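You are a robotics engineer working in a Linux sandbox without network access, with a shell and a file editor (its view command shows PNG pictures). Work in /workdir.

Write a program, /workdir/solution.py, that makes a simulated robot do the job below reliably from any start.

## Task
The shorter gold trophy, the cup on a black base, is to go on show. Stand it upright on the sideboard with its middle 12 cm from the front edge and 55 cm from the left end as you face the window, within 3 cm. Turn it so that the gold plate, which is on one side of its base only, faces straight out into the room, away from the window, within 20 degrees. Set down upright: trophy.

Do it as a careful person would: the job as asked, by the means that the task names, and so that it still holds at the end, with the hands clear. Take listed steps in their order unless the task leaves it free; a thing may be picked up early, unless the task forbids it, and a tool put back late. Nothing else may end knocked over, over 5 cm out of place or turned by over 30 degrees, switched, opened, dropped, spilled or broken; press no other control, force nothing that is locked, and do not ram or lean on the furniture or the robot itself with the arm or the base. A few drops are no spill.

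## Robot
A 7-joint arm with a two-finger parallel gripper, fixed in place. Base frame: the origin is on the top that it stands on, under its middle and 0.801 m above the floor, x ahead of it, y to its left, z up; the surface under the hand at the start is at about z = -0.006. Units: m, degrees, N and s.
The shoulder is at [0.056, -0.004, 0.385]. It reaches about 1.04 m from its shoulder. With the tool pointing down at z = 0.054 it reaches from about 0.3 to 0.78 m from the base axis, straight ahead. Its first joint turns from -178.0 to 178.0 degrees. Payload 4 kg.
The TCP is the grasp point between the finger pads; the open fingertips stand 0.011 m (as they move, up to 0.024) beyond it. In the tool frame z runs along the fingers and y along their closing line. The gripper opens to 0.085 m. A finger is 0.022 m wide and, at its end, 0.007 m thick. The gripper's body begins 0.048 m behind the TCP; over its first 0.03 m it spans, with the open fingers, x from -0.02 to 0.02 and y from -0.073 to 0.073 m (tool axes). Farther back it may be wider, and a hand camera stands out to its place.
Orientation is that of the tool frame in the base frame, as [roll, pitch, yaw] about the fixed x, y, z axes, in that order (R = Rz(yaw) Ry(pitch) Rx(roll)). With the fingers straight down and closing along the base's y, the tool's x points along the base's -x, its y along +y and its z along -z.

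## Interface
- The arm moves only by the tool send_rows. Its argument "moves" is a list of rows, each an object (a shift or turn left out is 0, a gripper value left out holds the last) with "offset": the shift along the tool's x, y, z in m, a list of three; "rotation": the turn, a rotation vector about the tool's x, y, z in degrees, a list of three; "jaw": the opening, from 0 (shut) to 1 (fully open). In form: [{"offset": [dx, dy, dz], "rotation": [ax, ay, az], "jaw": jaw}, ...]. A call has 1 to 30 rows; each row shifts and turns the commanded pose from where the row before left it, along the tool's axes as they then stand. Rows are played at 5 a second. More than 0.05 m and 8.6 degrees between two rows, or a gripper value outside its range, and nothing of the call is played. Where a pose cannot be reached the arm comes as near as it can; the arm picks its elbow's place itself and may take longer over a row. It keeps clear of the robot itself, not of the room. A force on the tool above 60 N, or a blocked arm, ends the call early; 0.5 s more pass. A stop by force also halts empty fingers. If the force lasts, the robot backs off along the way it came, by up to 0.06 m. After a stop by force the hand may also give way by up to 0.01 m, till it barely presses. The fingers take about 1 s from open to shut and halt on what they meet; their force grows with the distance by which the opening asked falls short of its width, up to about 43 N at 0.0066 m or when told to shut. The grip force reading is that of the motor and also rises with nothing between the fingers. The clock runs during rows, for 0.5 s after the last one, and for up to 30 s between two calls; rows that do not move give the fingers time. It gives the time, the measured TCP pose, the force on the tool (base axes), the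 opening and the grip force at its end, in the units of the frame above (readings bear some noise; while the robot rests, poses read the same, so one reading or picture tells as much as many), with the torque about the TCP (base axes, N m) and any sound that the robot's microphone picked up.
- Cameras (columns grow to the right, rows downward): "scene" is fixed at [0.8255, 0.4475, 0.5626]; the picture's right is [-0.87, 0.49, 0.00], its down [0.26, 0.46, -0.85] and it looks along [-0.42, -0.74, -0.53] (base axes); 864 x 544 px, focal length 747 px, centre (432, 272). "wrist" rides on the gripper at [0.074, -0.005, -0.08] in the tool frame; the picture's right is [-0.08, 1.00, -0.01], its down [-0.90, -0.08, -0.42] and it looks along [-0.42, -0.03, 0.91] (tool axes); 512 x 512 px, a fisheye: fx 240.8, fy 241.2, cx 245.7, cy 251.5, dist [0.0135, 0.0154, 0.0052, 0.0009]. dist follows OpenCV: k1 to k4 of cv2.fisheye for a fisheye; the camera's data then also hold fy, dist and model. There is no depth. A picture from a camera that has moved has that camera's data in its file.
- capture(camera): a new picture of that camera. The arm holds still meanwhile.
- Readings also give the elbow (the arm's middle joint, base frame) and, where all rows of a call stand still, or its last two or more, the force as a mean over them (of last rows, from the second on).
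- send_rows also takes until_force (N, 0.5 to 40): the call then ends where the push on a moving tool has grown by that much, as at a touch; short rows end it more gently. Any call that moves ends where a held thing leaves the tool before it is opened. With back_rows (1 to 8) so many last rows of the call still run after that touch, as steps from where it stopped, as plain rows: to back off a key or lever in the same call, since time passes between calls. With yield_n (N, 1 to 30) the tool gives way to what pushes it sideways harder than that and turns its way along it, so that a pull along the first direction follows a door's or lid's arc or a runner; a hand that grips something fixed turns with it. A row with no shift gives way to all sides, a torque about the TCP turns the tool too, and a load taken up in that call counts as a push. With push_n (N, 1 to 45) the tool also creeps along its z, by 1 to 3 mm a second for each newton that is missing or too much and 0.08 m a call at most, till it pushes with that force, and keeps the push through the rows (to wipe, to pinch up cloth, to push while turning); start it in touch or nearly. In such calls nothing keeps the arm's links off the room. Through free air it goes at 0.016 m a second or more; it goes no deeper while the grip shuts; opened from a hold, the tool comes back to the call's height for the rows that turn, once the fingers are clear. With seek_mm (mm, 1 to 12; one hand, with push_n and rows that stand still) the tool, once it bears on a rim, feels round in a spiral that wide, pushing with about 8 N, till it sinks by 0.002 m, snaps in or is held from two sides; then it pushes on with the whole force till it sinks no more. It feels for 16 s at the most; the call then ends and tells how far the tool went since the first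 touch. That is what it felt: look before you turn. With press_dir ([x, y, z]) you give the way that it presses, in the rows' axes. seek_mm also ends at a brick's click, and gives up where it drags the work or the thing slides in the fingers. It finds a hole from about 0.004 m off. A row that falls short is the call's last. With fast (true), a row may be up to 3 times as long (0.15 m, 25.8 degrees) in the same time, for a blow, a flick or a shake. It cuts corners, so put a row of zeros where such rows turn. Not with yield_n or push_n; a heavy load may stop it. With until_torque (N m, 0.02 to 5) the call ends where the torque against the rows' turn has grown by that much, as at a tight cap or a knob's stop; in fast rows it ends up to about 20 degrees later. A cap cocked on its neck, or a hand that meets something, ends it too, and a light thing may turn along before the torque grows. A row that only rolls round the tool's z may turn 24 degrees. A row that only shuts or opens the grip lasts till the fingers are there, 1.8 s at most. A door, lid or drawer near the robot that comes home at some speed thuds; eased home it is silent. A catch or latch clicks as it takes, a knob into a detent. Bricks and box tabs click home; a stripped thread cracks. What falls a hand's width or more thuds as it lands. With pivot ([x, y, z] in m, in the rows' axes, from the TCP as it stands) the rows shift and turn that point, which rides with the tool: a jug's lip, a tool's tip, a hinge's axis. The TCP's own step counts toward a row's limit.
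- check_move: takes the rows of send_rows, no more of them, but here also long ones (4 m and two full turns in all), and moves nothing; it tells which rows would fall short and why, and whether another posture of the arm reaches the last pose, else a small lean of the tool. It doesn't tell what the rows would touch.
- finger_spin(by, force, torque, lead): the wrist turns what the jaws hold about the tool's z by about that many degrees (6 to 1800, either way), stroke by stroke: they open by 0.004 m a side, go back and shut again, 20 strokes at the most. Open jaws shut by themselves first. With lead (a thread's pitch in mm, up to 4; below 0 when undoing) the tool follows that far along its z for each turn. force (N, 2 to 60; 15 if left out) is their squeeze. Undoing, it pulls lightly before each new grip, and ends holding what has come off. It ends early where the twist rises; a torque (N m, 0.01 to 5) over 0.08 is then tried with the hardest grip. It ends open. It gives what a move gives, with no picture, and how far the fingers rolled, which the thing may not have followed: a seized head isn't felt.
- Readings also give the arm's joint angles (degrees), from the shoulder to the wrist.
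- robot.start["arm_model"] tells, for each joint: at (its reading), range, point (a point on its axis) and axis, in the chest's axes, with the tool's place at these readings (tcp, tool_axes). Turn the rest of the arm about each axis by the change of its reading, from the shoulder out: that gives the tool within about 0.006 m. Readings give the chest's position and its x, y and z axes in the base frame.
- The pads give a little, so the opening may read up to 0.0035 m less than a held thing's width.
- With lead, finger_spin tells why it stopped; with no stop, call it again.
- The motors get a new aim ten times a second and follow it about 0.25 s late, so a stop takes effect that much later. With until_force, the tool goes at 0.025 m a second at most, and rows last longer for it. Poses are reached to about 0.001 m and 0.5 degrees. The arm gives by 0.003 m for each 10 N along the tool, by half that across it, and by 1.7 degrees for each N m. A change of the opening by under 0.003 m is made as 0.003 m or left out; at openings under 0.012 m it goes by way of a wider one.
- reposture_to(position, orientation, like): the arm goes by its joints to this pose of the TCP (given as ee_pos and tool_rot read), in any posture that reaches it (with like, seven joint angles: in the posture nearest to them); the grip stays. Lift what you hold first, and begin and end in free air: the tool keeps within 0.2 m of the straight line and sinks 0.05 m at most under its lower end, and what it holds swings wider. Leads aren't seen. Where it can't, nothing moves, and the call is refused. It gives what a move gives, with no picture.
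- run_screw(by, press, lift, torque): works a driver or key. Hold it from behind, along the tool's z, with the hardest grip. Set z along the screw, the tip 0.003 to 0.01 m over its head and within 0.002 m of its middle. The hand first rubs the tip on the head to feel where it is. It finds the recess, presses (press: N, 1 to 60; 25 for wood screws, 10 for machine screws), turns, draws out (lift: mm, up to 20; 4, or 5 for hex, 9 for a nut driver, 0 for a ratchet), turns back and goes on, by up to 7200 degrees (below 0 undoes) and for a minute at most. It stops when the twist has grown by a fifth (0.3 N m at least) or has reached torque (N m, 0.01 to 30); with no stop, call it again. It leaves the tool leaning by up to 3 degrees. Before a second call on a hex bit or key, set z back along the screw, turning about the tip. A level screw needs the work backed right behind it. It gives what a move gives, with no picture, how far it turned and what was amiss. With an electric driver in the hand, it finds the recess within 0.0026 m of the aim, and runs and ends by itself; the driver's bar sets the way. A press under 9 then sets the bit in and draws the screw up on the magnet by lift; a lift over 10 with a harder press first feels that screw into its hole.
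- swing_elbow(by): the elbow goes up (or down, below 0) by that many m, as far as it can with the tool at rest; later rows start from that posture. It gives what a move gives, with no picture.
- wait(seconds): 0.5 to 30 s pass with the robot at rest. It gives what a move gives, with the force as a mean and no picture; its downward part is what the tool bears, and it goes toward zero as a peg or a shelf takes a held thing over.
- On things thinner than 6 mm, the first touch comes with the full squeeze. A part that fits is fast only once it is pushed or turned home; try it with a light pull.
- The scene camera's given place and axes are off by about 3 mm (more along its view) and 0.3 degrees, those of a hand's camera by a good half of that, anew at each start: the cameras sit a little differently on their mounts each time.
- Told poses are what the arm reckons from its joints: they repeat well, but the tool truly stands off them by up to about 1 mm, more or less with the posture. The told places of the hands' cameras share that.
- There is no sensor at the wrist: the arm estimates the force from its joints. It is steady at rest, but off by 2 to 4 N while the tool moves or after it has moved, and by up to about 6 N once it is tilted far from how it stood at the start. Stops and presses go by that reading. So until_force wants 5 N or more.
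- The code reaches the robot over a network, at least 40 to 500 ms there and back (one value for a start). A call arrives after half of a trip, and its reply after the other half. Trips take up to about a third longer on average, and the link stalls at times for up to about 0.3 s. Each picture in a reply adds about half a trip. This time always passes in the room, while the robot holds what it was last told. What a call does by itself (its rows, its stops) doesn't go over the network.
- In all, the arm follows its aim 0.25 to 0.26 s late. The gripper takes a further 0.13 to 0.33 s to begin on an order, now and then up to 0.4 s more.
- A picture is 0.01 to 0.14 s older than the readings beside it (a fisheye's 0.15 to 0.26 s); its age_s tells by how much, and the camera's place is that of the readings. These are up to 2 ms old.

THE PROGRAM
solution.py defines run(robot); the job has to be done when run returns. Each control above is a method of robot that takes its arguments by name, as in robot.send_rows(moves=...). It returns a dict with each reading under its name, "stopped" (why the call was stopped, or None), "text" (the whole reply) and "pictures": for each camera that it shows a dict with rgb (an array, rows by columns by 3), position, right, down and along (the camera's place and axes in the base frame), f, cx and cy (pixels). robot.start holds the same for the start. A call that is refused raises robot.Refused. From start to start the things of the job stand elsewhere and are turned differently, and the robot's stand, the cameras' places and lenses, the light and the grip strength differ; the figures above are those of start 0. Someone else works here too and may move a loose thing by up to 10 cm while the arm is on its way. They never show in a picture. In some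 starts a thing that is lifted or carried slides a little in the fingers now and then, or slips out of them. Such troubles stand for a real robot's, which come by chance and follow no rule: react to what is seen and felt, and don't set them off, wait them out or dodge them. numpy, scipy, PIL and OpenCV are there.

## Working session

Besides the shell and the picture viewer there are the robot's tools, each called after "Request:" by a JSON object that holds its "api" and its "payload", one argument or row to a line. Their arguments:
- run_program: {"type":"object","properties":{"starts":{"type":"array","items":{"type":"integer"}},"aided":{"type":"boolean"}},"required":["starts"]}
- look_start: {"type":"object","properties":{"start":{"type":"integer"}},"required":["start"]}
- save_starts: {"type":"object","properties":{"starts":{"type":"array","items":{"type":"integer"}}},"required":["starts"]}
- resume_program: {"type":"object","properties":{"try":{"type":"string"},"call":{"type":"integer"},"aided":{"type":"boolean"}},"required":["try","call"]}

Start 0 reads:
time_s: 0.0
ee_pos: [0.2799, -0.2517, 0.2945]
tool_rot: [-180.0, 0.0, 180.0]
ft_force: [0.0, 0.0, 0.0]
wrist_torque: [0.0, 0.0, 0.0]
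width: 0.085
grip_force: 0.2
joint angles: [-45.6, 11.7, 4.1, 116.2, -1.1, 52.2, -129.7]
elbow: [0.116, -0.0652, 0.7971]
chest position: [-0.0001, 0.0002, 0.3846]
chest axes: [[1.0, 0.0, 0.0], [0.0, 1.0, 0.0], [0.0, 0.0, 1.0]]
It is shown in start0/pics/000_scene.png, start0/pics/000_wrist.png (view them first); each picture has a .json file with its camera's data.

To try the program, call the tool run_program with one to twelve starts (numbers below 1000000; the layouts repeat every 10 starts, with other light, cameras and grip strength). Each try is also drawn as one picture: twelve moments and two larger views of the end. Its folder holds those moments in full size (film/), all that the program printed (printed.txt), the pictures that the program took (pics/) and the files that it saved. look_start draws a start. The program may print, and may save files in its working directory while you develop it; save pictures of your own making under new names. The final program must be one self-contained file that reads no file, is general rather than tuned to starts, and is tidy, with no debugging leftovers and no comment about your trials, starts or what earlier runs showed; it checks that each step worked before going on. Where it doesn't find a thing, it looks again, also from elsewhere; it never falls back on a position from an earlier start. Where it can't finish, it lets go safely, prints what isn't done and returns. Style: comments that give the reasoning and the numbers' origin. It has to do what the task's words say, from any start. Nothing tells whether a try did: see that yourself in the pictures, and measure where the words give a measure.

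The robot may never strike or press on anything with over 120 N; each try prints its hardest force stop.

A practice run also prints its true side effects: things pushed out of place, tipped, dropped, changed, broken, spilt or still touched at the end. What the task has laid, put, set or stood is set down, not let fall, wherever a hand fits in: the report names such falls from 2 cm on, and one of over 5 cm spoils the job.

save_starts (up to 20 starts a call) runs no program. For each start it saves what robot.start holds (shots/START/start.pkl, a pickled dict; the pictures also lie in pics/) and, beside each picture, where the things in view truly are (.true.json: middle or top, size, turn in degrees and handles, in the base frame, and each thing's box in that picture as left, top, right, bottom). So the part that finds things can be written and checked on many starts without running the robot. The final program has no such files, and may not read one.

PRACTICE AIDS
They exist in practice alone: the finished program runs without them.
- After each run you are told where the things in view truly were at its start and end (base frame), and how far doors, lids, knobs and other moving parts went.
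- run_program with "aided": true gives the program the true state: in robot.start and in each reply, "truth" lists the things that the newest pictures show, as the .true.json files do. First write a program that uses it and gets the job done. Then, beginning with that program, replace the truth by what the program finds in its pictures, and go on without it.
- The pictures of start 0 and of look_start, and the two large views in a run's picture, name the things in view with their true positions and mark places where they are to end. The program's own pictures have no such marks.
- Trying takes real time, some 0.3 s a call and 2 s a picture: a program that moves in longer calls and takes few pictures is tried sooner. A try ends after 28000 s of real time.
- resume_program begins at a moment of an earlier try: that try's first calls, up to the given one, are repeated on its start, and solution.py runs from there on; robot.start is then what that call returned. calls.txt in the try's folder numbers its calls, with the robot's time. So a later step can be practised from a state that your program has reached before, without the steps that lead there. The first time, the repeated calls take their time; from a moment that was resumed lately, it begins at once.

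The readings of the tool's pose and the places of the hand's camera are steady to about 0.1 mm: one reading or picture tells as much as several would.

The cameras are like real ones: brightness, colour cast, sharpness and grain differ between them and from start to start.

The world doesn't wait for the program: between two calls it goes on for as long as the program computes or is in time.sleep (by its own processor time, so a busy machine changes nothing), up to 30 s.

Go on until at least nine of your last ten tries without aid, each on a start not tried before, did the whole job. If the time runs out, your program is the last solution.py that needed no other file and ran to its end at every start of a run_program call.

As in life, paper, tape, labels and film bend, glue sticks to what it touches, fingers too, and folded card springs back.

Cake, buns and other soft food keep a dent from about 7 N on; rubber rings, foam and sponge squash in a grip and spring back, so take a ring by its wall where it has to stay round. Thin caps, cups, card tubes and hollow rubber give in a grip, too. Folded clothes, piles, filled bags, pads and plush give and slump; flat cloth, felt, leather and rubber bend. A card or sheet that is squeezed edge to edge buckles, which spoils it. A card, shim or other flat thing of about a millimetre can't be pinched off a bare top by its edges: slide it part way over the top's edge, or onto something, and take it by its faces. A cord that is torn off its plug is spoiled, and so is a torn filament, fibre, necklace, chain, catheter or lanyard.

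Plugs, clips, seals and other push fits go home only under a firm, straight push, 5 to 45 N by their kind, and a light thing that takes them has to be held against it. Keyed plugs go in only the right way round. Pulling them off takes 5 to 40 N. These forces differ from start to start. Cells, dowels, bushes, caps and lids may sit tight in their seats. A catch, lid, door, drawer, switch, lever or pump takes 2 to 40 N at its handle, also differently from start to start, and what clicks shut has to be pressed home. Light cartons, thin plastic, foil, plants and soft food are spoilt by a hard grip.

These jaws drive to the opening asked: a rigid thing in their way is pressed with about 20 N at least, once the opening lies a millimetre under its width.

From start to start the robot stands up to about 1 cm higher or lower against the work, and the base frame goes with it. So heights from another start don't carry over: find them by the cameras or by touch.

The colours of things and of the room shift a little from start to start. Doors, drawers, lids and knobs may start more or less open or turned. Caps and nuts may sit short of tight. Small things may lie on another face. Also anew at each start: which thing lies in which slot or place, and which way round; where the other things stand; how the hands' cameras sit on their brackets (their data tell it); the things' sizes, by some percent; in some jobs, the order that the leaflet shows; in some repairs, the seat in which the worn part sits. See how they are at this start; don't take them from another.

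```bash
cd /workdir; ls -laR . | head -50; cat start0/pics/*.json
```

```text
.:
total 16
drwxr-xr-x  4 agent agent 4096 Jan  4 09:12 .
drwxr-xr-x 22 root  root  4096 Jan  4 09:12 ..
drwxr-xr-x  2 agent agent 4096 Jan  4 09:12 pics
drwxr-xr-x  3 agent agent 4096 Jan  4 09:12 start0

./pics:
total 8
drwxr-xr-x 2 agent agent 4096 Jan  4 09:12 .
drwxr-xr-x 4 agent agent 4096 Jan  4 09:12 ..

./start0:
total 12
drwxr-xr-x 3 agent agent 4096 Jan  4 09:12 .
drwxr-xr-x 4 agent agent 4096 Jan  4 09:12 ..
drwxr-xr-x 2 agent agent 4096 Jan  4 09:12 pics

./start0/pics:
total 900
drwxr-xr-x 2 agent agent   4096 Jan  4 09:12 .
drwxr-xr-x 3 agent agent   4096 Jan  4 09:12 ..
-rw-r--r-- 1 agent agent    196 Jan  1  1970 000_scene.json
-rw-r--r-- 1 agent agent 550268 Jan  1  1970 000_scene.png
-rw-r--r-- 1 agent agent    275 Jan  1  1970 000_wrist.json
-rw-r--r-- 1 agent agent 352233 Jan  1  1970 000_wrist.png
{"position": [0.8255, 0.4475, 0.5626], "right": [-0.8702, 0.4926, 0.0], "down": [0.2604, 0.46, -0.8489], "along": [-0.4182, -0.7387, -0.5286], "f": 747.3, "cx": 432.0, "cy": 272.0, "age_s": 0.134}{"position": [0.2056, -0.2567, 0.3745], "right": [0.0843, 0.9965, 0.0046], "down": [0.9034, -0.0784, 0.4217], "along": [0.4205, -0.0314, -0.9067], "f": 240.8, "cx": 245.7, "cy": 251.5, "fy": 241.2, "dist": [0.0135, 0.0154, 0.0052, 0.0009], "model": "fisheye", "age_s": 0.258}
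```

View /workdir/start0/pics/000_scene.png

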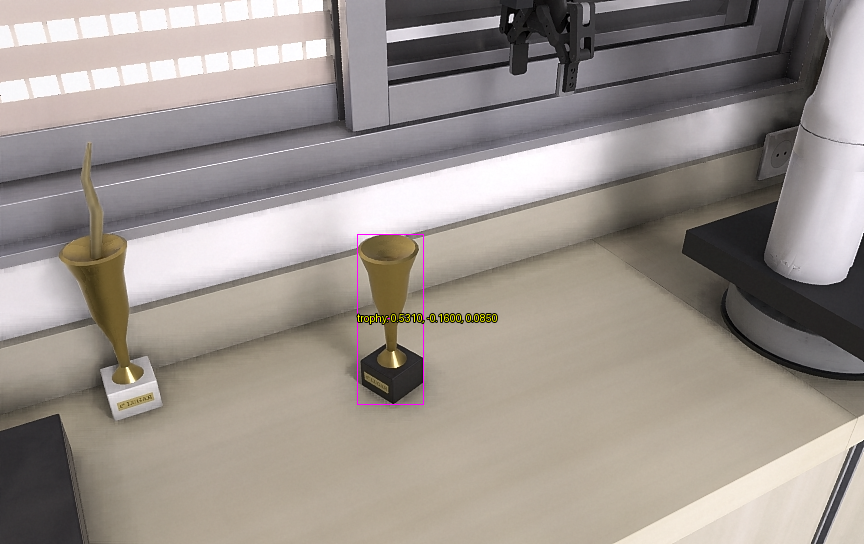

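View /workdir/start0/pics/000_wrist.png

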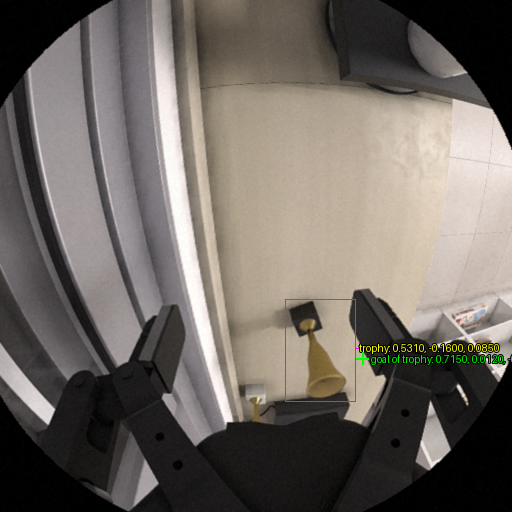

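Request:
{"api": "save_starts", "payload": {
  "starts": [0,1,2,3,4,5,6,7,8,9,10,11,12,13,14,15,16,17,18,19]
}}

```text
shots/0: start.pkl, pics/000_scene.true.json, pics/000_wrist.true.json
shots/1: start.pkl, pics/000_scene.true.json, pics/000_wrist.true.json
shots/2: start.pkl, pics/000_scene.true.json, pics/000_wrist.true.json
shots/3: start.pkl, pics/000_scene.true.json, pics/000_wrist.true.json
shots/4: start.pkl, pics/000_scene.true.json, pics/000_wrist.true.json
shots/5: start.pkl, pics/000_scene.true.json, pics/000_wrist.true.json
shots/6: start.pkl, pics/000_scene.true.json, pics/000_wrist.true.json
shots/7: start.pkl, pics/000_scene.true.json, pics/000_wrist.true.json
shots/8: start.pkl, pics/000_scene.true.json, pics/000_wrist.true.json
shots/9: start.pkl, pics/000_scene.true.json, pics/000_wrist.true.json
shots/10: start.pkl, pics/000_scene.true.json, pics/000_wrist.true.json
shots/11: start.pkl, pics/000_scene.true.json, pics/000_wrist.true.json
shots/12: start.pkl, pics/000_scene.true.json, pics/000_wrist.true.json
shots/13: start.pkl, pics/000_scene.true.json, pics/000_wrist.true.json
shots/14: start.pkl, pics/000_scene.true.json, pics/000_wrist.true.json
shots/15: start.pkl, pics/000_scene.true.json, pics/000_wrist.true.json
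shots/16: start.pkl, pics/000_scene.true.json, pics/000_wrist.true.json
shots/17: start.pkl, pics/000_scene.true.json, pics/000_wrist.true.json
shots/18: start.pkl, pics/000_scene.true.json, pics/000_wrist.true.json
shots/19: start.pkl, pics/000_scene.true.json, pics/000_wrist.true.json
```

Request:
{"api": "look_start", "payload": {
  "start": 1
}}

```text
time_s: 0.0
ee_pos: [0.4355, 0.1481, 0.3125]
tool_rot: [180.0, 0.0, -180.0]
ft_force: [0.0, 0.0, 0.0]
wrist_torque: [0.0, 0.0, 0.0]
width: 0.0851
grip_force: 0.0
joint angles: [-11.8, 25.5, -46.7, 101.2, 20.8, 62.2, 138.0]
elbow: [0.2321, -0.0431, 0.7659]
chest position: [0.0002, -0.0001, 0.385]
chest axes: [[1.0, 0.0, 0.0], [0.0, 1.0, 0.0], [0.0, 0.0, 1.0]]
pictures: runs/002_start1/pics/000_scene.png, runs/002_start1/pics/000_wrist.png
```

```bash
cd /workdir; for i in 0 1 2 3 4 5 6 7 8 9 10 11; do echo "== $i"; cat shots/$i/pics/000_scene.true.json; echo; cat shots/$i/pics/000_wrist.true.json; echo; cat shots/$i/pics/000_scene.json; echo; done; python3 -c "
import pickle
d=pickle.load(open('shots/0/start.pkl','rb'))
for k,v in d.items():
    if k!='pictures': print(k,v)
for c,p in d['pictures'].items(): print(c,{k:(v if k!='rgb' else v.shape) for k,v in p.items()})
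"; nproc; python3 -c "import cv2,scipy,numpy;print(cv2.__version__,scipy.__version__,numpy.__version__)"
```

```text
== 0
{"time_s": 0.0, "things": [{"name": "trophy", "centre": [0.531, -0.16, 0.085], "size": [0.064, 0.064, 0.183], "yaw": 109.0, "tilt": 0, "foot_top_z": [-0.006, 0.177], "box": [357, 234, 423, 404]}, {"name": "sideboard top", "top": [0.114, -0.081, -0.006], "size": [2.2, 0.4], "yaw": 179.0}]}
{"time_s": 0.0, "things": [{"name": "trophy", "centre": [0.531, -0.16, 0.085], "size": [0.064, 0.064, 0.183], "yaw": 109.0, "tilt": 0, "foot_top_z": [-0.006, 0.177], "box": [285, 299, 355, 401]}, {"name": "sideboard top", "top": [0.114, -0.081, -0.006], "size": [2.2, 0.4], "yaw": 179.0}]}
{"position": [0.8255, 0.4475, 0.5626], "right": [-0.8702, 0.4926, 0.0], "down": [0.2604, 0.46, -0.8489], "along": [-0.4182, -0.7387, -0.5286], "f": 747.3, "cx": 432.0, "cy": 272.0, "age_s": 0.134}
== 1
{"time_s": 0.0, "things": [{"name": "trophy", "centre": [0.528, 0.463, 0.096], "size": [0.068, 0.068, 0.196], "yaw": 146.0, "tilt": 0, "foot_top_z": [-0.002, 0.194], "box": [236, 260, 320, 463]}, {"name": "trophy", "centre": [0.654, 0.37, 0.162], "size": [0.068, 0.068, 0.327], "yaw": -136.0, "tilt": 0, "foot_top_z": [-0.002, 0.325], "box": [241, 94, 314, 374]}]}
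{"time_s": 0.0, "things": [{"name": "trophy", "centre": [0.528, 0.463, 0.096], "size": [0.068, 0.068, 0.196], "yaw": 146.0, "tilt": 0, "foot_top_z": [-0.002, 0.194], "box": [387, 219, 476, 302]}, {"name": "trophy", "centre": [0.654, 0.37, 0.162], "size": [0.068, 0.068, 0.327], "yaw": -136.0, "tilt": 0, "foot_top_z": [-0.002, 0.325], "box": [345, 269, 417, 342]}]}
{"position": [-0.0031, 0.8114, 0.4947], "right": [-0.7348, -0.6783, 0.0], "down": [-0.2946, 0.3191, -0.9008], "along": [0.611, -0.6619, -0.4343], "f": 747.3, "cx": 432.0, "cy": 272.0, "age_s": 0.079}
== 2
{"time_s": 0.0, "things": [{"name": "trophy", "centre": [0.521, 0.234, 0.091], "size": [0.068, 0.068, 0.196], "yaw": -53.0, "tilt": 0, "foot_top_z": [-0.007, 0.189], "box": [334, 228, 398, 391]}]}
{"time_s": 0.0, "things": [{"name": "trophy", "centre": [0.521, 0.234, 0.091], "size": [0.068, 0.068, 0.196], "yaw": -53.0, "tilt": 0, "foot_top_z": [-0.007, 0.189], "box": [91, 305, 145, 405]}]}
{"position": [0.2001, 0.8612, 0.6321], "right": [-0.9317, -0.3633, 0.0], "down": [-0.2067, 0.53, -0.8224], "along": [0.2988, -0.7662, -0.5689], "f": 747.3, "cx": 432.0, "cy": 272.0, "age_s": 0.062}
== 3
{"time_s": 0.0, "things": [{"name": "trophy", "centre": [0.592, 0.537, 0.096], "size": [0.068, 0.068, 0.194], "yaw": -102.0, "tilt": 0, "foot_top_z": [-0.001, 0.193], "box": [285, 351, 376, 544]}, {"name": "sideboard top", "top": [0.128, 0.011, -0.001], "size": [2.2, 0.4], "yaw": -137.0}, {"name": "trophy", "centre": [0.758, 0.339, 0.161], "size": [0.068, 0.068, 0.324], "yaw": -137.0, "tilt": 0, "foot_top_z": [-0.001, 0.323], "box": [70, 136, 194, 448]}]}
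{"time_s": 0.0, "things": [{"name": "trophy", "centre": [0.592, 0.537, 0.096], "size": [0.068, 0.068, 0.194], "yaw": -102.0, "tilt": 0, "foot_top_z": [-0.001, 0.193], "box": [360, 273, 459, 383]}, {"name": "sideboard top", "top": [0.128, 0.011, -0.001], "size": [2.2, 0.4], "yaw": -137.0}, {"name": "trophy", "centre": [0.758, 0.339, 0.161], "size": [0.068, 0.068, 0.324], "yaw": -137.0, "tilt": 0, "foot_top_z": [-0.001, 0.323], "box": [262, 339, 300, 426]}]}
{"position": [0.6383, 0.969, 0.5795], "right": [-0.9579, 0.2871, 0.0], "down": [0.1628, 0.543, -0.8238], "along": [-0.2365, -0.7891, -0.5669], "f": 747.3, "cx": 432.0, "cy": 272.0, "age_s": 0.04}
== 4
{"time_s": 0.0, "things": [{"name": "trophy", "centre": [0.444, 0.641, 0.101], "size": [0.073, 0.073, 0.209], "yaw": 159.0, "tilt": 0, "foot_top_z": [-0.003, 0.206], "box": [252, 277, 334, 463]}]}
{"time_s": 0.0, "things": [{"name": "trophy", "centre": [0.444, 0.641, 0.101], "size": [0.073, 0.073, 0.209], "yaw": 159.0, "tilt": 0, "foot_top_z": [-0.003, 0.206], "box": [311, 298, 357, 392]}]}
{"position": [-0.206, 0.7089, 0.6243], "right": [-0.3275, -0.9449, 0.0], "down": [-0.4941, 0.1712, -0.8524], "along": [0.8054, -0.2791, -0.5229], "f": 747.3, "cx": 432.0, "cy": 272.0, "age_s": 0.085}
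== 5
{"time_s": 0.0, "things": [{"name": "trophy", "centre": [0.462, 0.648, 0.1], "size": [0.072, 0.072, 0.206], "yaw": -43.0, "tilt": 0, "foot_top_z": [-0.003, 0.203], "box": [177, 299, 265, 486]}]}
{"time_s": 0.0, "things": [{"name": "trophy", "centre": [0.462, 0.648, 0.1], "size": [0.072, 0.072, 0.206], "yaw": -43.0, "tilt": 0, "foot_top_z": [-0.003, 0.203], "box": [321, 353, 355, 407]}]}
{"position": [-0.1878, 0.959, 0.582], "right": [-0.6975, -0.7166, 0.0], "down": [-0.3144, 0.306, -0.8986], "along": [0.6439, -0.6268, -0.4387], "f": 747.3, "cx": 432.0, "cy": 272.0, "age_s": 0.031}
== 6
{"time_s": 0.0, "things": [{"name": "trophy", "centre": [0.542, 0.342, 0.083], "size": [0.065, 0.065, 0.186], "yaw": -94.0, "tilt": 0, "foot_top_z": [-0.01, 0.176], "box": [242, 271, 323, 448]}, {"name": "sideboard top", "top": [0.09, -0.064, -0.01], "size": [2.2, 0.4], "yaw": -135.0}]}
{"time_s": 0.0, "things": [{"name": "trophy", "centre": [0.542, 0.342, 0.083], "size": [0.065, 0.065, 0.186], "yaw": -94.0, "tilt": 0, "foot_top_z": [-0.01, 0.176], "box": [412, 281, 501, 374]}, {"name": "sideboard top", "top": [0.09, -0.064, -0.01], "size": [2.2, 0.4], "yaw": -135.0}]}
{"position": [-0.0074, 0.7122, 0.5657], "right": [-0.7339, -0.6793, 0.0], "down": [-0.3405, 0.3678, -0.8653], "along": [0.5878, -0.635, -0.5012], "f": 747.3, "cx": 432.0, "cy": 272.0, "age_s": 0.055}
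== 7
{"time_s": 0.0, "things": [{"name": "trophy", "centre": [0.528, 0.187, 0.086], "size": [0.066, 0.066, 0.189], "yaw": -46.0, "tilt": 0, "foot_top_z": [-0.009, 0.18], "box": [451, 291, 524, 470]}, {"name": "sideboard top", "top": [0.071, -0.019, -0.009], "size": [2.2, 0.4], "yaw": -173.0}]}
{"time_s": 0.0, "things": [{"name": "trophy", "centre": [0.528, 0.187, 0.086], "size": [0.066, 0.066, 0.189], "yaw": -46.0, "tilt": 0, "foot_top_z": [-0.009, 0.18], "box": [115, 313, 167, 372]}, {"name": "sideboard top", "top": [0.071, -0.019, -0.009], "size": [2.2, 0.4], "yaw": -173.0}]}
{"position": [0.9121, -0.1143, 0.6079], "right": [0.531, 0.8474, 0.0], "down": [0.5195, -0.3255, -0.7901], "along": [-0.6695, 0.4195, -0.613], "f": 709.9, "cx": 432.0, "cy": 272.0, "age_s": 0.058}
== 8
{"time_s": 0.0, "things": [{"name": "trophy", "centre": [0.513, 0.215, 0.096], "size": [0.068, 0.068, 0.196], "yaw": -165.0, "tilt": 0, "foot_top_z": [-0.003, 0.194], "box": [437, 217, 501, 372]}, {"name": "trophy", "centre": [0.655, 0.34, 0.161], "size": [0.068, 0.068, 0.328], "yaw": -136.0, "tilt": 0, "foot_top_z": [-0.003, 0.326], "box": [320, 81, 386, 307]}]}
{"time_s": 0.0, "things": [{"name": "trophy", "centre": [0.513, 0.215, 0.096], "size": [0.068, 0.068, 0.196], "yaw": -165.0, "tilt": 0, "foot_top_z": [-0.003, 0.194], "box": [325, 258, 412, 364]}, {"name": "trophy", "centre": [0.655, 0.34, 0.161], "size": [0.068, 0.068, 0.328], "yaw": -136.0, "tilt": 0, "foot_top_z": [-0.003, 0.326], "box": [363, 308, 416, 420]}]}
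{"position": [-0.1246, 0.3717, 0.7222], "right": [-0.1751, -0.9845, 0.0], "down": [-0.6575, 0.117, -0.7444], "along": [0.7328, -0.1304, -0.6678], "f": 747.3, "cx": 432.0, "cy": 272.0, "age_s": 0.081}
== 9
{"time_s": 0.0, "things": [{"name": "trophy", "centre": [0.522, 0.331, 0.087], "size": [0.065, 0.065, 0.187], "yaw": -168.0, "tilt": 0, "foot_top_z": [-0.007, 0.18], "box": [259, 290, 354, 486]}, {"name": "sideboard top", "top": [0.092, -0.011, -0.007], "size": [2.2, 0.4], "yaw": -131.0}, {"name": "trophy", "centre": [0.687, 0.378, 0.15], "size": [0.065, 0.065, 0.313], "yaw": -131.0, "tilt": 0, "foot_top_z": [-0.007, 0.306], "box": [53, 262, 203, 544]}, {"name": "disc player power button", "centre": [0.543, 0.63, 0.023], "handles": [[0.54, 0.632, 0.023]], "moves": "slides", "axis": [0.75, -0.66, 0.0], "now": -0.0, "shut_open": [0.0, 0.003]}]}
{"time_s": 0.0, "things": [{"name": "trophy", "centre": [0.522, 0.331, 0.087], "size": [0.065, 0.065, 0.187], "yaw": -168.0, "tilt": 0, "foot_top_z": [-0.007, 0.18], "box": [260, 254, 313, 362]}, {"name": "sideboard top", "top": [0.092, -0.011, -0.007], "size": [2.2, 0.4], "yaw": -131.0}, {"name": "trophy", "centre": [0.687, 0.378, 0.15], "size": [0.065, 0.065, 0.313], "yaw": -131.0, "tilt": 0, "foot_top_z": [-0.007, 0.306], "box": [294, 311, 319, 370]}, {"name": "disc player power button", "centre": [0.543, 0.63, 0.023], "handles": [[0.54, 0.632, 0.023]], "moves": "slides", "axis": [0.75, -0.66, 0.0], "now": -0.0, "shut_open": [0.0, 0.003], "box": [414, 270, 422, 279]}]}
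{"position": [0.6727, 0.8128, 0.5789], "right": [-0.8603, 0.5098, 0.0], "down": [0.3001, 0.5065, -0.8083], "along": [-0.4121, -0.6954, -0.5887], "f": 747.3, "cx": 432.0, "cy": 272.0, "age_s": 0.034}
== 10
{"time_s": 0.0, "things": [{"name": "trophy", "centre": [0.531, -0.16, 0.085], "size": [0.064, 0.064, 0.183], "yaw": 109.0, "tilt": 0, "foot_top_z": [-0.006, 0.177], "box": [305, 216, 376, 387]}, {"name": "sideboard top", "top": [0.114, -0.081, -0.006], "size": [2.2, 0.4], "yaw": 179.0}, {"name": "trophy", "centre": [0.796, -0.277, 0.147], "size": [0.064, 0.064, 0.306], "yaw": 179.0, "tilt": 0, "foot_top_z": [-0.006, 0.3], "box": [0, 186, 119, 511]}]}
{"time_s": 0.0, "things": [{"name": "trophy", "centre": [0.531, -0.16, 0.085], "size": [0.064, 0.064, 0.183], "yaw": 109.0, "tilt": 0, "foot_top_z": [-0.006, 0.177], "box": [299, 210, 372, 310]}, {"name": "sideboard top", "top": [0.114, -0.081, -0.006], "size": [2.2, 0.4], "yaw": 179.0}, {"name": "trophy", "centre": [0.796, -0.277, 0.147], "size": [0.064, 0.064, 0.306], "yaw": 179.0, "tilt": 0, "foot_top_z": [-0.006, 0.3], "box": [246, 323, 279, 402]}]}
{"position": [1.0222, 0.266, 0.5565], "right": [-0.5269, 0.8499, 0.0], "down": [0.4699, 0.2913, -0.8333], "along": [-0.7082, -0.439, -0.5528], "f": 747.3, "cx": 432.0, "cy": 272.0, "age_s": 0.036}
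== 11
{"time_s": 0.0, "things": [{"name": "trophy", "centre": [0.528, 0.463, 0.096], "size": [0.068, 0.068, 0.196], "yaw": 146.0, "tilt": 0, "foot_top_z": [-0.002, 0.194], "box": [254, 219, 337, 376]}, {"name": "trophy", "centre": [0.654, 0.37, 0.162], "size": [0.068, 0.068, 0.327], "yaw": -136.0, "tilt": 0, "foot_top_z": [-0.002, 0.325], "box": [344, 73, 409, 299]}]}
{"time_s": 0.0, "things": [{"name": "trophy", "centre": [0.528, 0.463, 0.096], "size": [0.068, 0.068, 0.196], "yaw": 146.0, "tilt": 0, "foot_top_z": [-0.002, 0.194], "box": [395, 265, 493, 365]}, {"name": "trophy", "centre": [0.654, 0.37, 0.162], "size": [0.068, 0.068, 0.327], "yaw": -136.0, "tilt": 0, "foot_top_z": [-0.002, 0.325], "box": [366, 318, 401, 361]}]}
{"position": [-0.0745, 0.3352, 0.7414], "right": [-0.051, -0.9987, 0.0], "down": [-0.7075, 0.0361, -0.7058], "along": [0.7049, -0.036, -0.7084], "f": 747.3, "cx": 432.0, "cy": 272.0, "age_s": 0.025}
stopped None
text time_s: 0.0
ee_pos: [0.2799, -0.2517, 0.2945]
tool_rot: [-180.0, 0.0, 180.0]
ft_force: [0.0, 0.0, 0.0]
wrist_torque: [0.0, 0.0, 0.0]
width: 0.085
grip_force: 0.2
joint angles: [-45.6, 11.7, 4.1, 116.2, -1.1, 52.2, -129.7]
elbow: [0.116, -0.0652, 0.7971]
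chest position: [-0.0001, 0.0002, 0.3846]
chest axes: [[1.0, 0.0, 0.0], [0.0, 1.0, 0.0], [0.0, 0.0, 1.0]]
time_s 0.0
ee_pos [0.2799, -0.2517, 0.2945]
tool_rot [-180.0, 0.0, 180.0]
ft_force [0.0, 0.0, 0.0]
wrist_torque [0.0, 0.0, 0.0]
width 0.085
grip_force 0.2
joint angles [-45.6, 11.7, 4.1, 116.2, -1.1, 52.2, -129.7]
elbow [0.116, -0.0652, 0.7971]
chest position [-0.0001, 0.0002, 0.3846]
chest axes [[1.0, 0.0, 0.0], [0.0, 1.0, 0.0], [0.0, 0.0, 1.0]]
arm_model {'at': [-45.6, 11.68, 4.12, 116.17, -1.1, 52.17, -129.71], 'range': [[-175.0, 175.0], [-126.0, 126.0], [-175.0, 175.0], [2.0, 145.0], [-175.0, 175.0], [-117.0, 117.0], [-175.0, 175.0]], 'point': [[0.06, 0.0, -0.1283], [0.0562, -0.0038, 0.0], [0.0814, -0.0387, 0.2061], [0.1161, -0.065, 0.412], [0.2261, -0.1875, 0.2841], [0.2797, -0.2518, 0.2192], [0.28, -0.2516, 0.0517]], 'axis': [[0.0, 0.0, 1.0], [0.7145, 0.6996, 0.0], [-0.1417, 0.1447, -0.9793], [0.7619, 0.6475, -0.0146], [-0.5048, 0.6077, 0.6131], [0.7695, 0.6386, 0.0005], [-0.0006, -0.0002, 1.0]], 'slides': [False, False, False, False, False, False, False], 'tcp': [0.28, -0.2516, -0.0903], 'tool_axes': [[-1.0, 0.0005, -0.0006], [0.0005, 1.0, 0.0002], [0.0006, 0.0002, -1.0]]}
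scene {'position': array([0.8255, 0.4475, 0.5626]), 'right': array([-0.8702,  0.4926,  0.    ]), 'down': array([ 0.2604,  0.46  , -0.8489]), 'along': array([-0.4182, -0.7387, -0.5286]), 'f': 747.3, 'cx': 432.0, 'cy': 272.0, 'age_s': 0.134, 'rgb': (544, 864, 3)}
wrist {'position': array([ 0.2056, -0.2567,  0.3745]), 'right': array([0.0843, 0.9965, 0.0046]), 'down': array([ 0.9034, -0.0784,  0.4217]), 'along': array([ 0.4205, -0.0314, -0.9067]), 'f': 240.8, 'cx': 245.7, 'cy': 251.5, 'fy': 241.2, 'dist': array([0.0135, 0.0154, 0.0052, 0.0009]), 'model': 'fisheye', 'age_s': 0.258, 'rgb': (512, 512, 3)}
2
4.12.0 1.16.1 2.3.5
```

View /workdir/runs/002_start1/pics/000_scene.png

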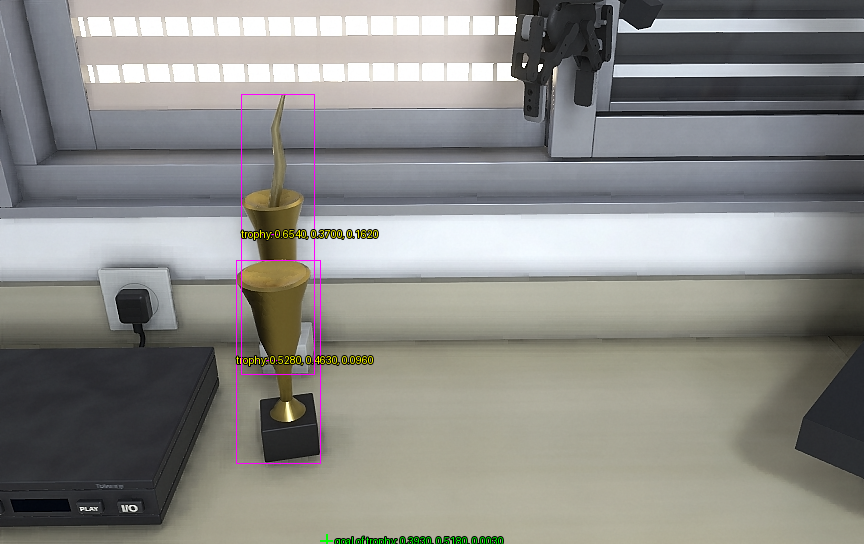

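View /workdir/runs/002_start1/pics/000_wrist.png

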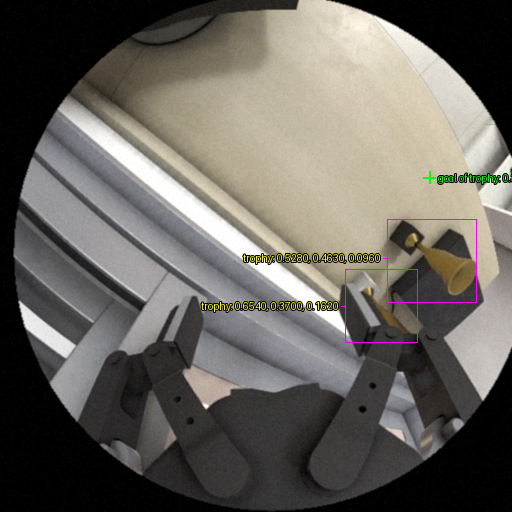

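```bash
cd /workdir; mkdir -p my; cat > my/sheet.py <<'E'
import pickle,sys,cv2,numpy as np
def sheet(ims,cols,name):
    while len(ims)%cols: ims.append(np.zeros_like(ims[0]))
    cv2.imwrite(name,np.vstack([np.hstack(ims[i:i+cols]) for i in range(0,len(ims),cols)])[...,::-1])
if __name__=='__main__':
    for a,b in ((0,10),(10,20)):
        S=[];W=[]
        for i in range(a,b):
            d=pickle.load(open(f'shots/{i}/start.pkl','rb'))
            s=cv2.resize(d['pictures']['scene']['rgb'],None,fx=.66,fy=.66,interpolation=cv2.INTER_AREA);cv2.putText(s,str(i),(5,30),0,1,(255,0,0),2);S.append(s)
            s=d['pictures']['wrist']['rgb'].copy();cv2.putText(s,str(i),(5,30),0,1,(255,0,0),2);W.append(s)
            print(i,d['ee_pos'],d['tool_rot'],d['joint angles'])
        sheet(S,3,f'my/scene{a}.png');sheet(W,4,f'my/wrist{a}.png')
E
python3 my/sheet.py
```

```text
0 [0.2799, -0.2517, 0.2945] [-180.0, 0.0, 180.0] [-45.6, 11.7, 4.1, 116.2, -1.1, 52.2, -129.7]
1 [0.4355, 0.1481, 0.3125] [180.0, 0.0, -180.0] [-11.8, 25.5, -46.7, 101.2, 20.8, 62.2, 138.0]
2 [0.2144, 0.4962, 0.2574] [180.0, 0.1, 180.0] [70.0, 36.3, -4.3, 84.0, 3.0, 59.9, 105.0]
3 [0.4518, 0.3025, 0.3113] [179.9, 0.0, 179.9] [29.2, 30.5, -13.2, 84.3, 7.3, 65.9, 136.3]
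4 [0.1344, 0.4394, 0.332] [-179.9, 0.0, -180.0] [76.1, 22.8, -6.0, 92.2, 2.5, 65.3, 97.4]
5 [0.0305, 0.4584, 0.3001] [-179.9, 0.0, 179.9] [88.4, 26.5, -7.6, 92.8, 3.9, 61.0, 82.8]
6 [0.3749, -0.0363, 0.3043] [-180.0, 0.1, 180.0] [57.5, 25.5, 87.2, 119.5, -29.1, 62.4, -136.1]
7 [0.2793, 0.4661, 0.2869] [180.0, 0.0, 180.0] [60.1, 34.0, -7.6, 82.3, 4.7, 63.9, 111.5]
8 [0.3707, 0.0648, 0.2679] [180.0, 0.1, 180.0] [-36.1, 24.3, -62.4, 120.1, 27.8, 51.4, 137.8]
9 [0.3372, 0.3244, 0.2615] [-180.0, 0.0, 180.0] [43.2, 25.7, -8.6, 102.7, 4.7, 52.0, 126.2]
10 [0.4647, -0.2404, 0.2777] [-180.0, -0.1, -180.0] [-17.3, 29.6, 20.4, 93.4, -11.5, 59.2, -138.8]
11 [0.3564, 0.0925, 0.2802] [-180.0, 0.0, 180.0] [-33.0, 21.9, -64.0, 119.9, 24.9, 52.9, 135.0]
12 [0.449, 0.3214, 0.3163] [-180.0, 0.0, -179.9] [33.3, 31.2, -10.0, 81.7, 5.6, 67.6, 136.1]
13 [0.3459, 0.2854, 0.2969] [-180.0, 0.0, 179.9] [38.2, 20.2, -8.8, 103.6, 3.6, 56.5, 131.6]
14 [0.3856, 0.2734, 0.3114] [-180.0, 0.0, 179.9] [30.1, 22.0, -13.4, 98.2, 5.7, 60.4, 134.5]
15 [0.1452, 0.4366, 0.3337] [180.0, 0.0, 179.9] [74.3, 22.5, -6.5, 92.3, 2.7, 65.3, 98.6]
16 [0.2096, 0.4947, 0.3108] [179.9, 0.1, 180.0] [72.7, 32.4, -0.5, 79.9, 0.3, 67.5, 106.7]
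17 [0.4175, 0.3471, 0.2295] [180.0, 0.0, -180.0] [38.6, 36.3, -8.7, 90.5, 6.4, 53.8, 130.6]
18 [0.4823, 0.2498, 0.3361] [-180.0, 0.0, 179.9] [13.7, 30.7, -27.4, 82.1, 14.4, 70.7, 137.4]
19 [0.5308, 0.2165, 0.2804] [180.0, 0.0, 180.0] [5.5, 38.8, -33.4, 81.6, 22.2, 66.1, 137.9]
```

View /workdir/my/scene0.png

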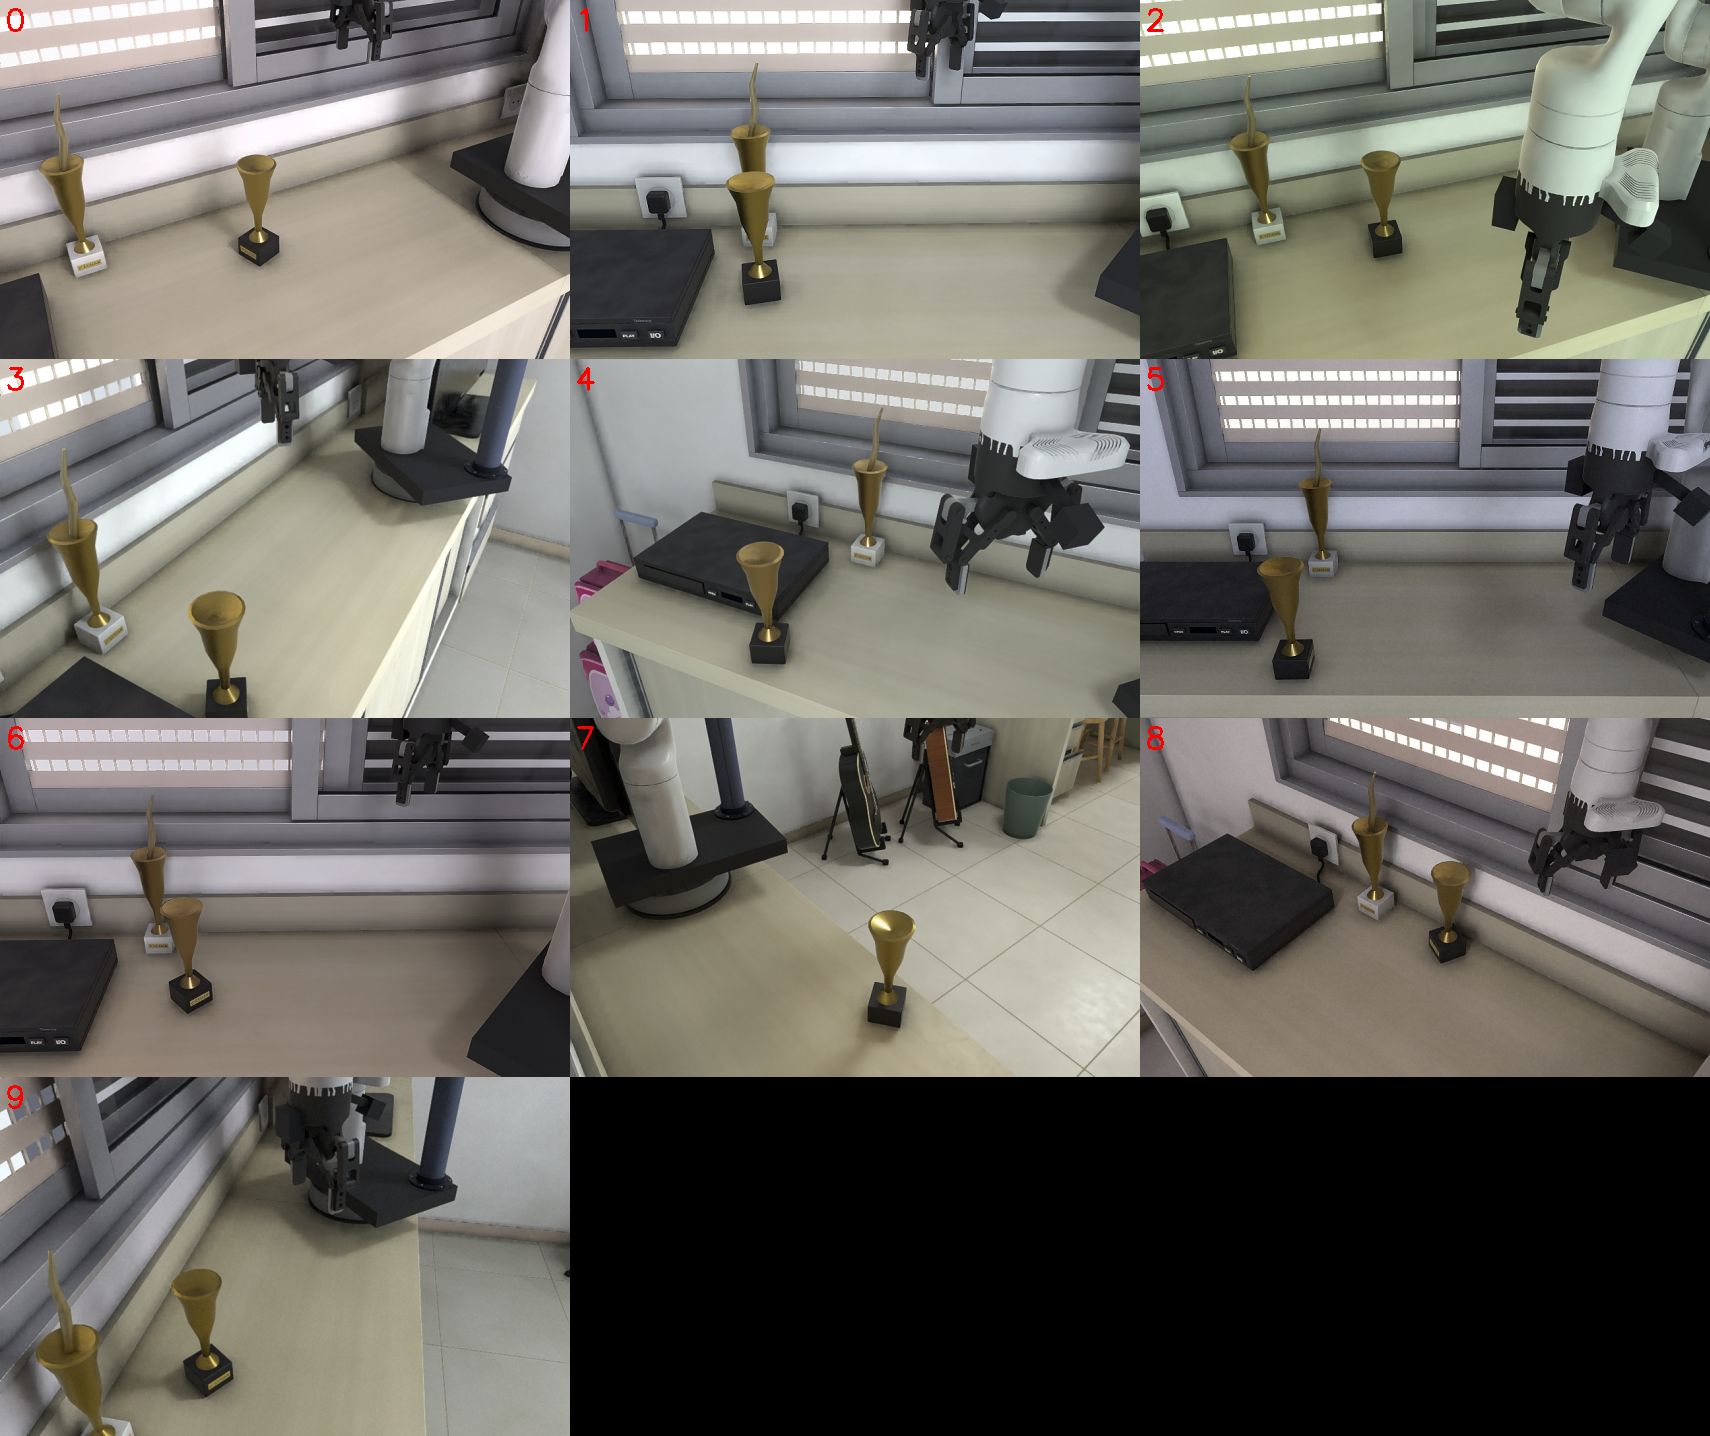

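View /workdir/my/wrist0.png

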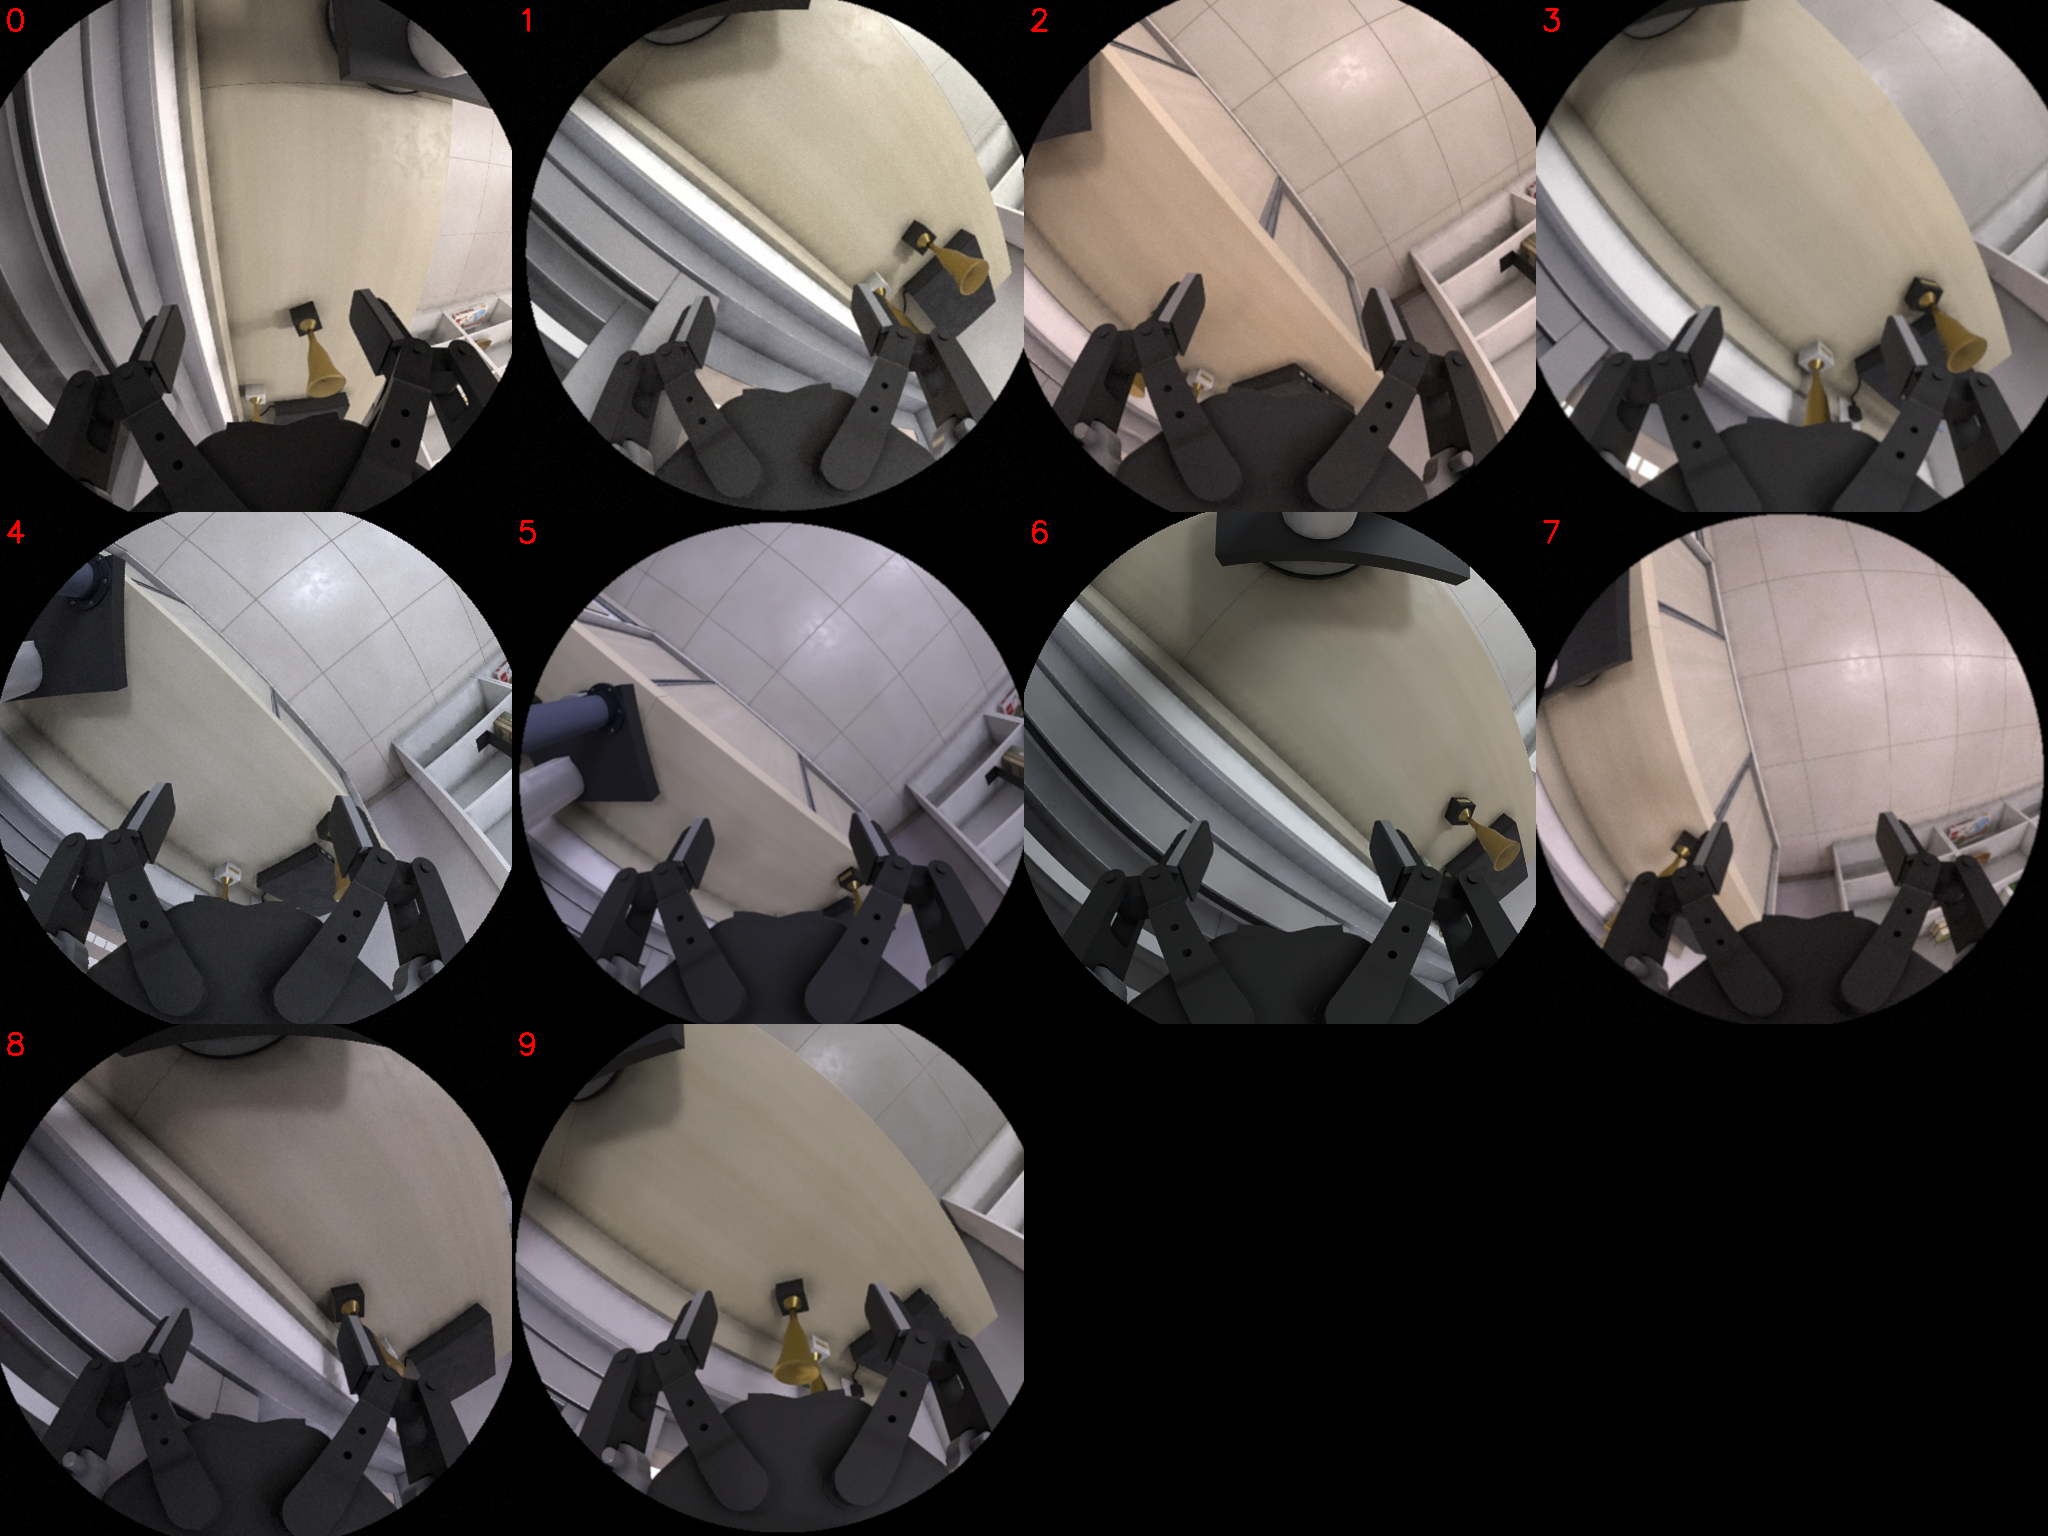

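```bash
cd /workdir; cat > solution.py <<'E'
import numpy as np, pickle
from scipy.spatial.transform import Rotation as Rot
def run(robot):
    st={'r':robot.start}
    print(robot.start.get('truth'))
    tr=robot.start['truth']
    things=tr if isinstance(tr,list) else tr['things']
    sb=[t for t in things if t['name']=='sideboard top'][0]
    a=np.radians(sb['yaw']+180); u=np.array([np.cos(a),np.sin(a),0]); n=np.array([-u[1],u[0],0]); o=np.array(sb['top']); Z=np.array([0,0,1.])
    def pose(): return np.array(st['r']['ee_pos']),Rot.from_euler('xyz',st['r']['tool_rot'],degrees=True)
    def go(p,R):
        p0,R0=pose(); rv=(R0.inv()*R).as_rotvec(degrees=True)
        k=int(max(np.linalg.norm(p-p0)/.04,np.linalg.norm(rv)/8))+1
        rows=[];Rc=R0
        for i in range(k):
            rows.append(dict(offset=Rc.inv().apply((p-p0)/k).tolist(),rotation=(rv/k).tolist()));Rc=Rc*Rot.from_rotvec(rv/k,degrees=True)
        print('CHECK',robot.check_move(moves=rows))
        r=robot.send_rows(moves=rows); st['r']=r
        print(r['text'],list(r.keys()),list(r.get('pictures',{})),'err',np.array(r['ee_pos'])-p)
    def ori(yaw,lean=0):
        x=np.cos(np.radians(yaw))*u+np.sin(np.radians(yaw))*n
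        R=Rot.from_matrix(np.c_[x,np.cross(-Z,x),-Z])
        return R*Rot.from_rotvec([0,lean,0],degrees=True)
    shots=[]
    def cap(c='wrist'):
        r=robot.capture(camera=c); shots.append(r); print(r['text'],list(r.keys()))
    P=lambda a,b,c:o+a*u+b*n+c*Z
    p,R=pose()
    go(P(.3,.05,.42),R)
    s=-1 if st['r']['joint angles'][6]>0 else 1
    go(P(.3,.05,.42),ori(90*s));cap()
    go(P(.3,.1,.42),ori(0,25));cap()
    go(P(.3,.1,.42),ori(0,50));cap()
    go(P(.6,.1,.45),ori(0,50));cap();cap('scene')
    go(P(.8,.12,.42),ori(0,60));cap()
    go(P(.4,.3,.30),ori(90,-20));cap()
    go(P(.42,.15,.12),ori(90,-30));cap();cap('scene')
    pickle.dump(shots,open('shots.pkl','wb'))
E
```

```text
(no output)
```

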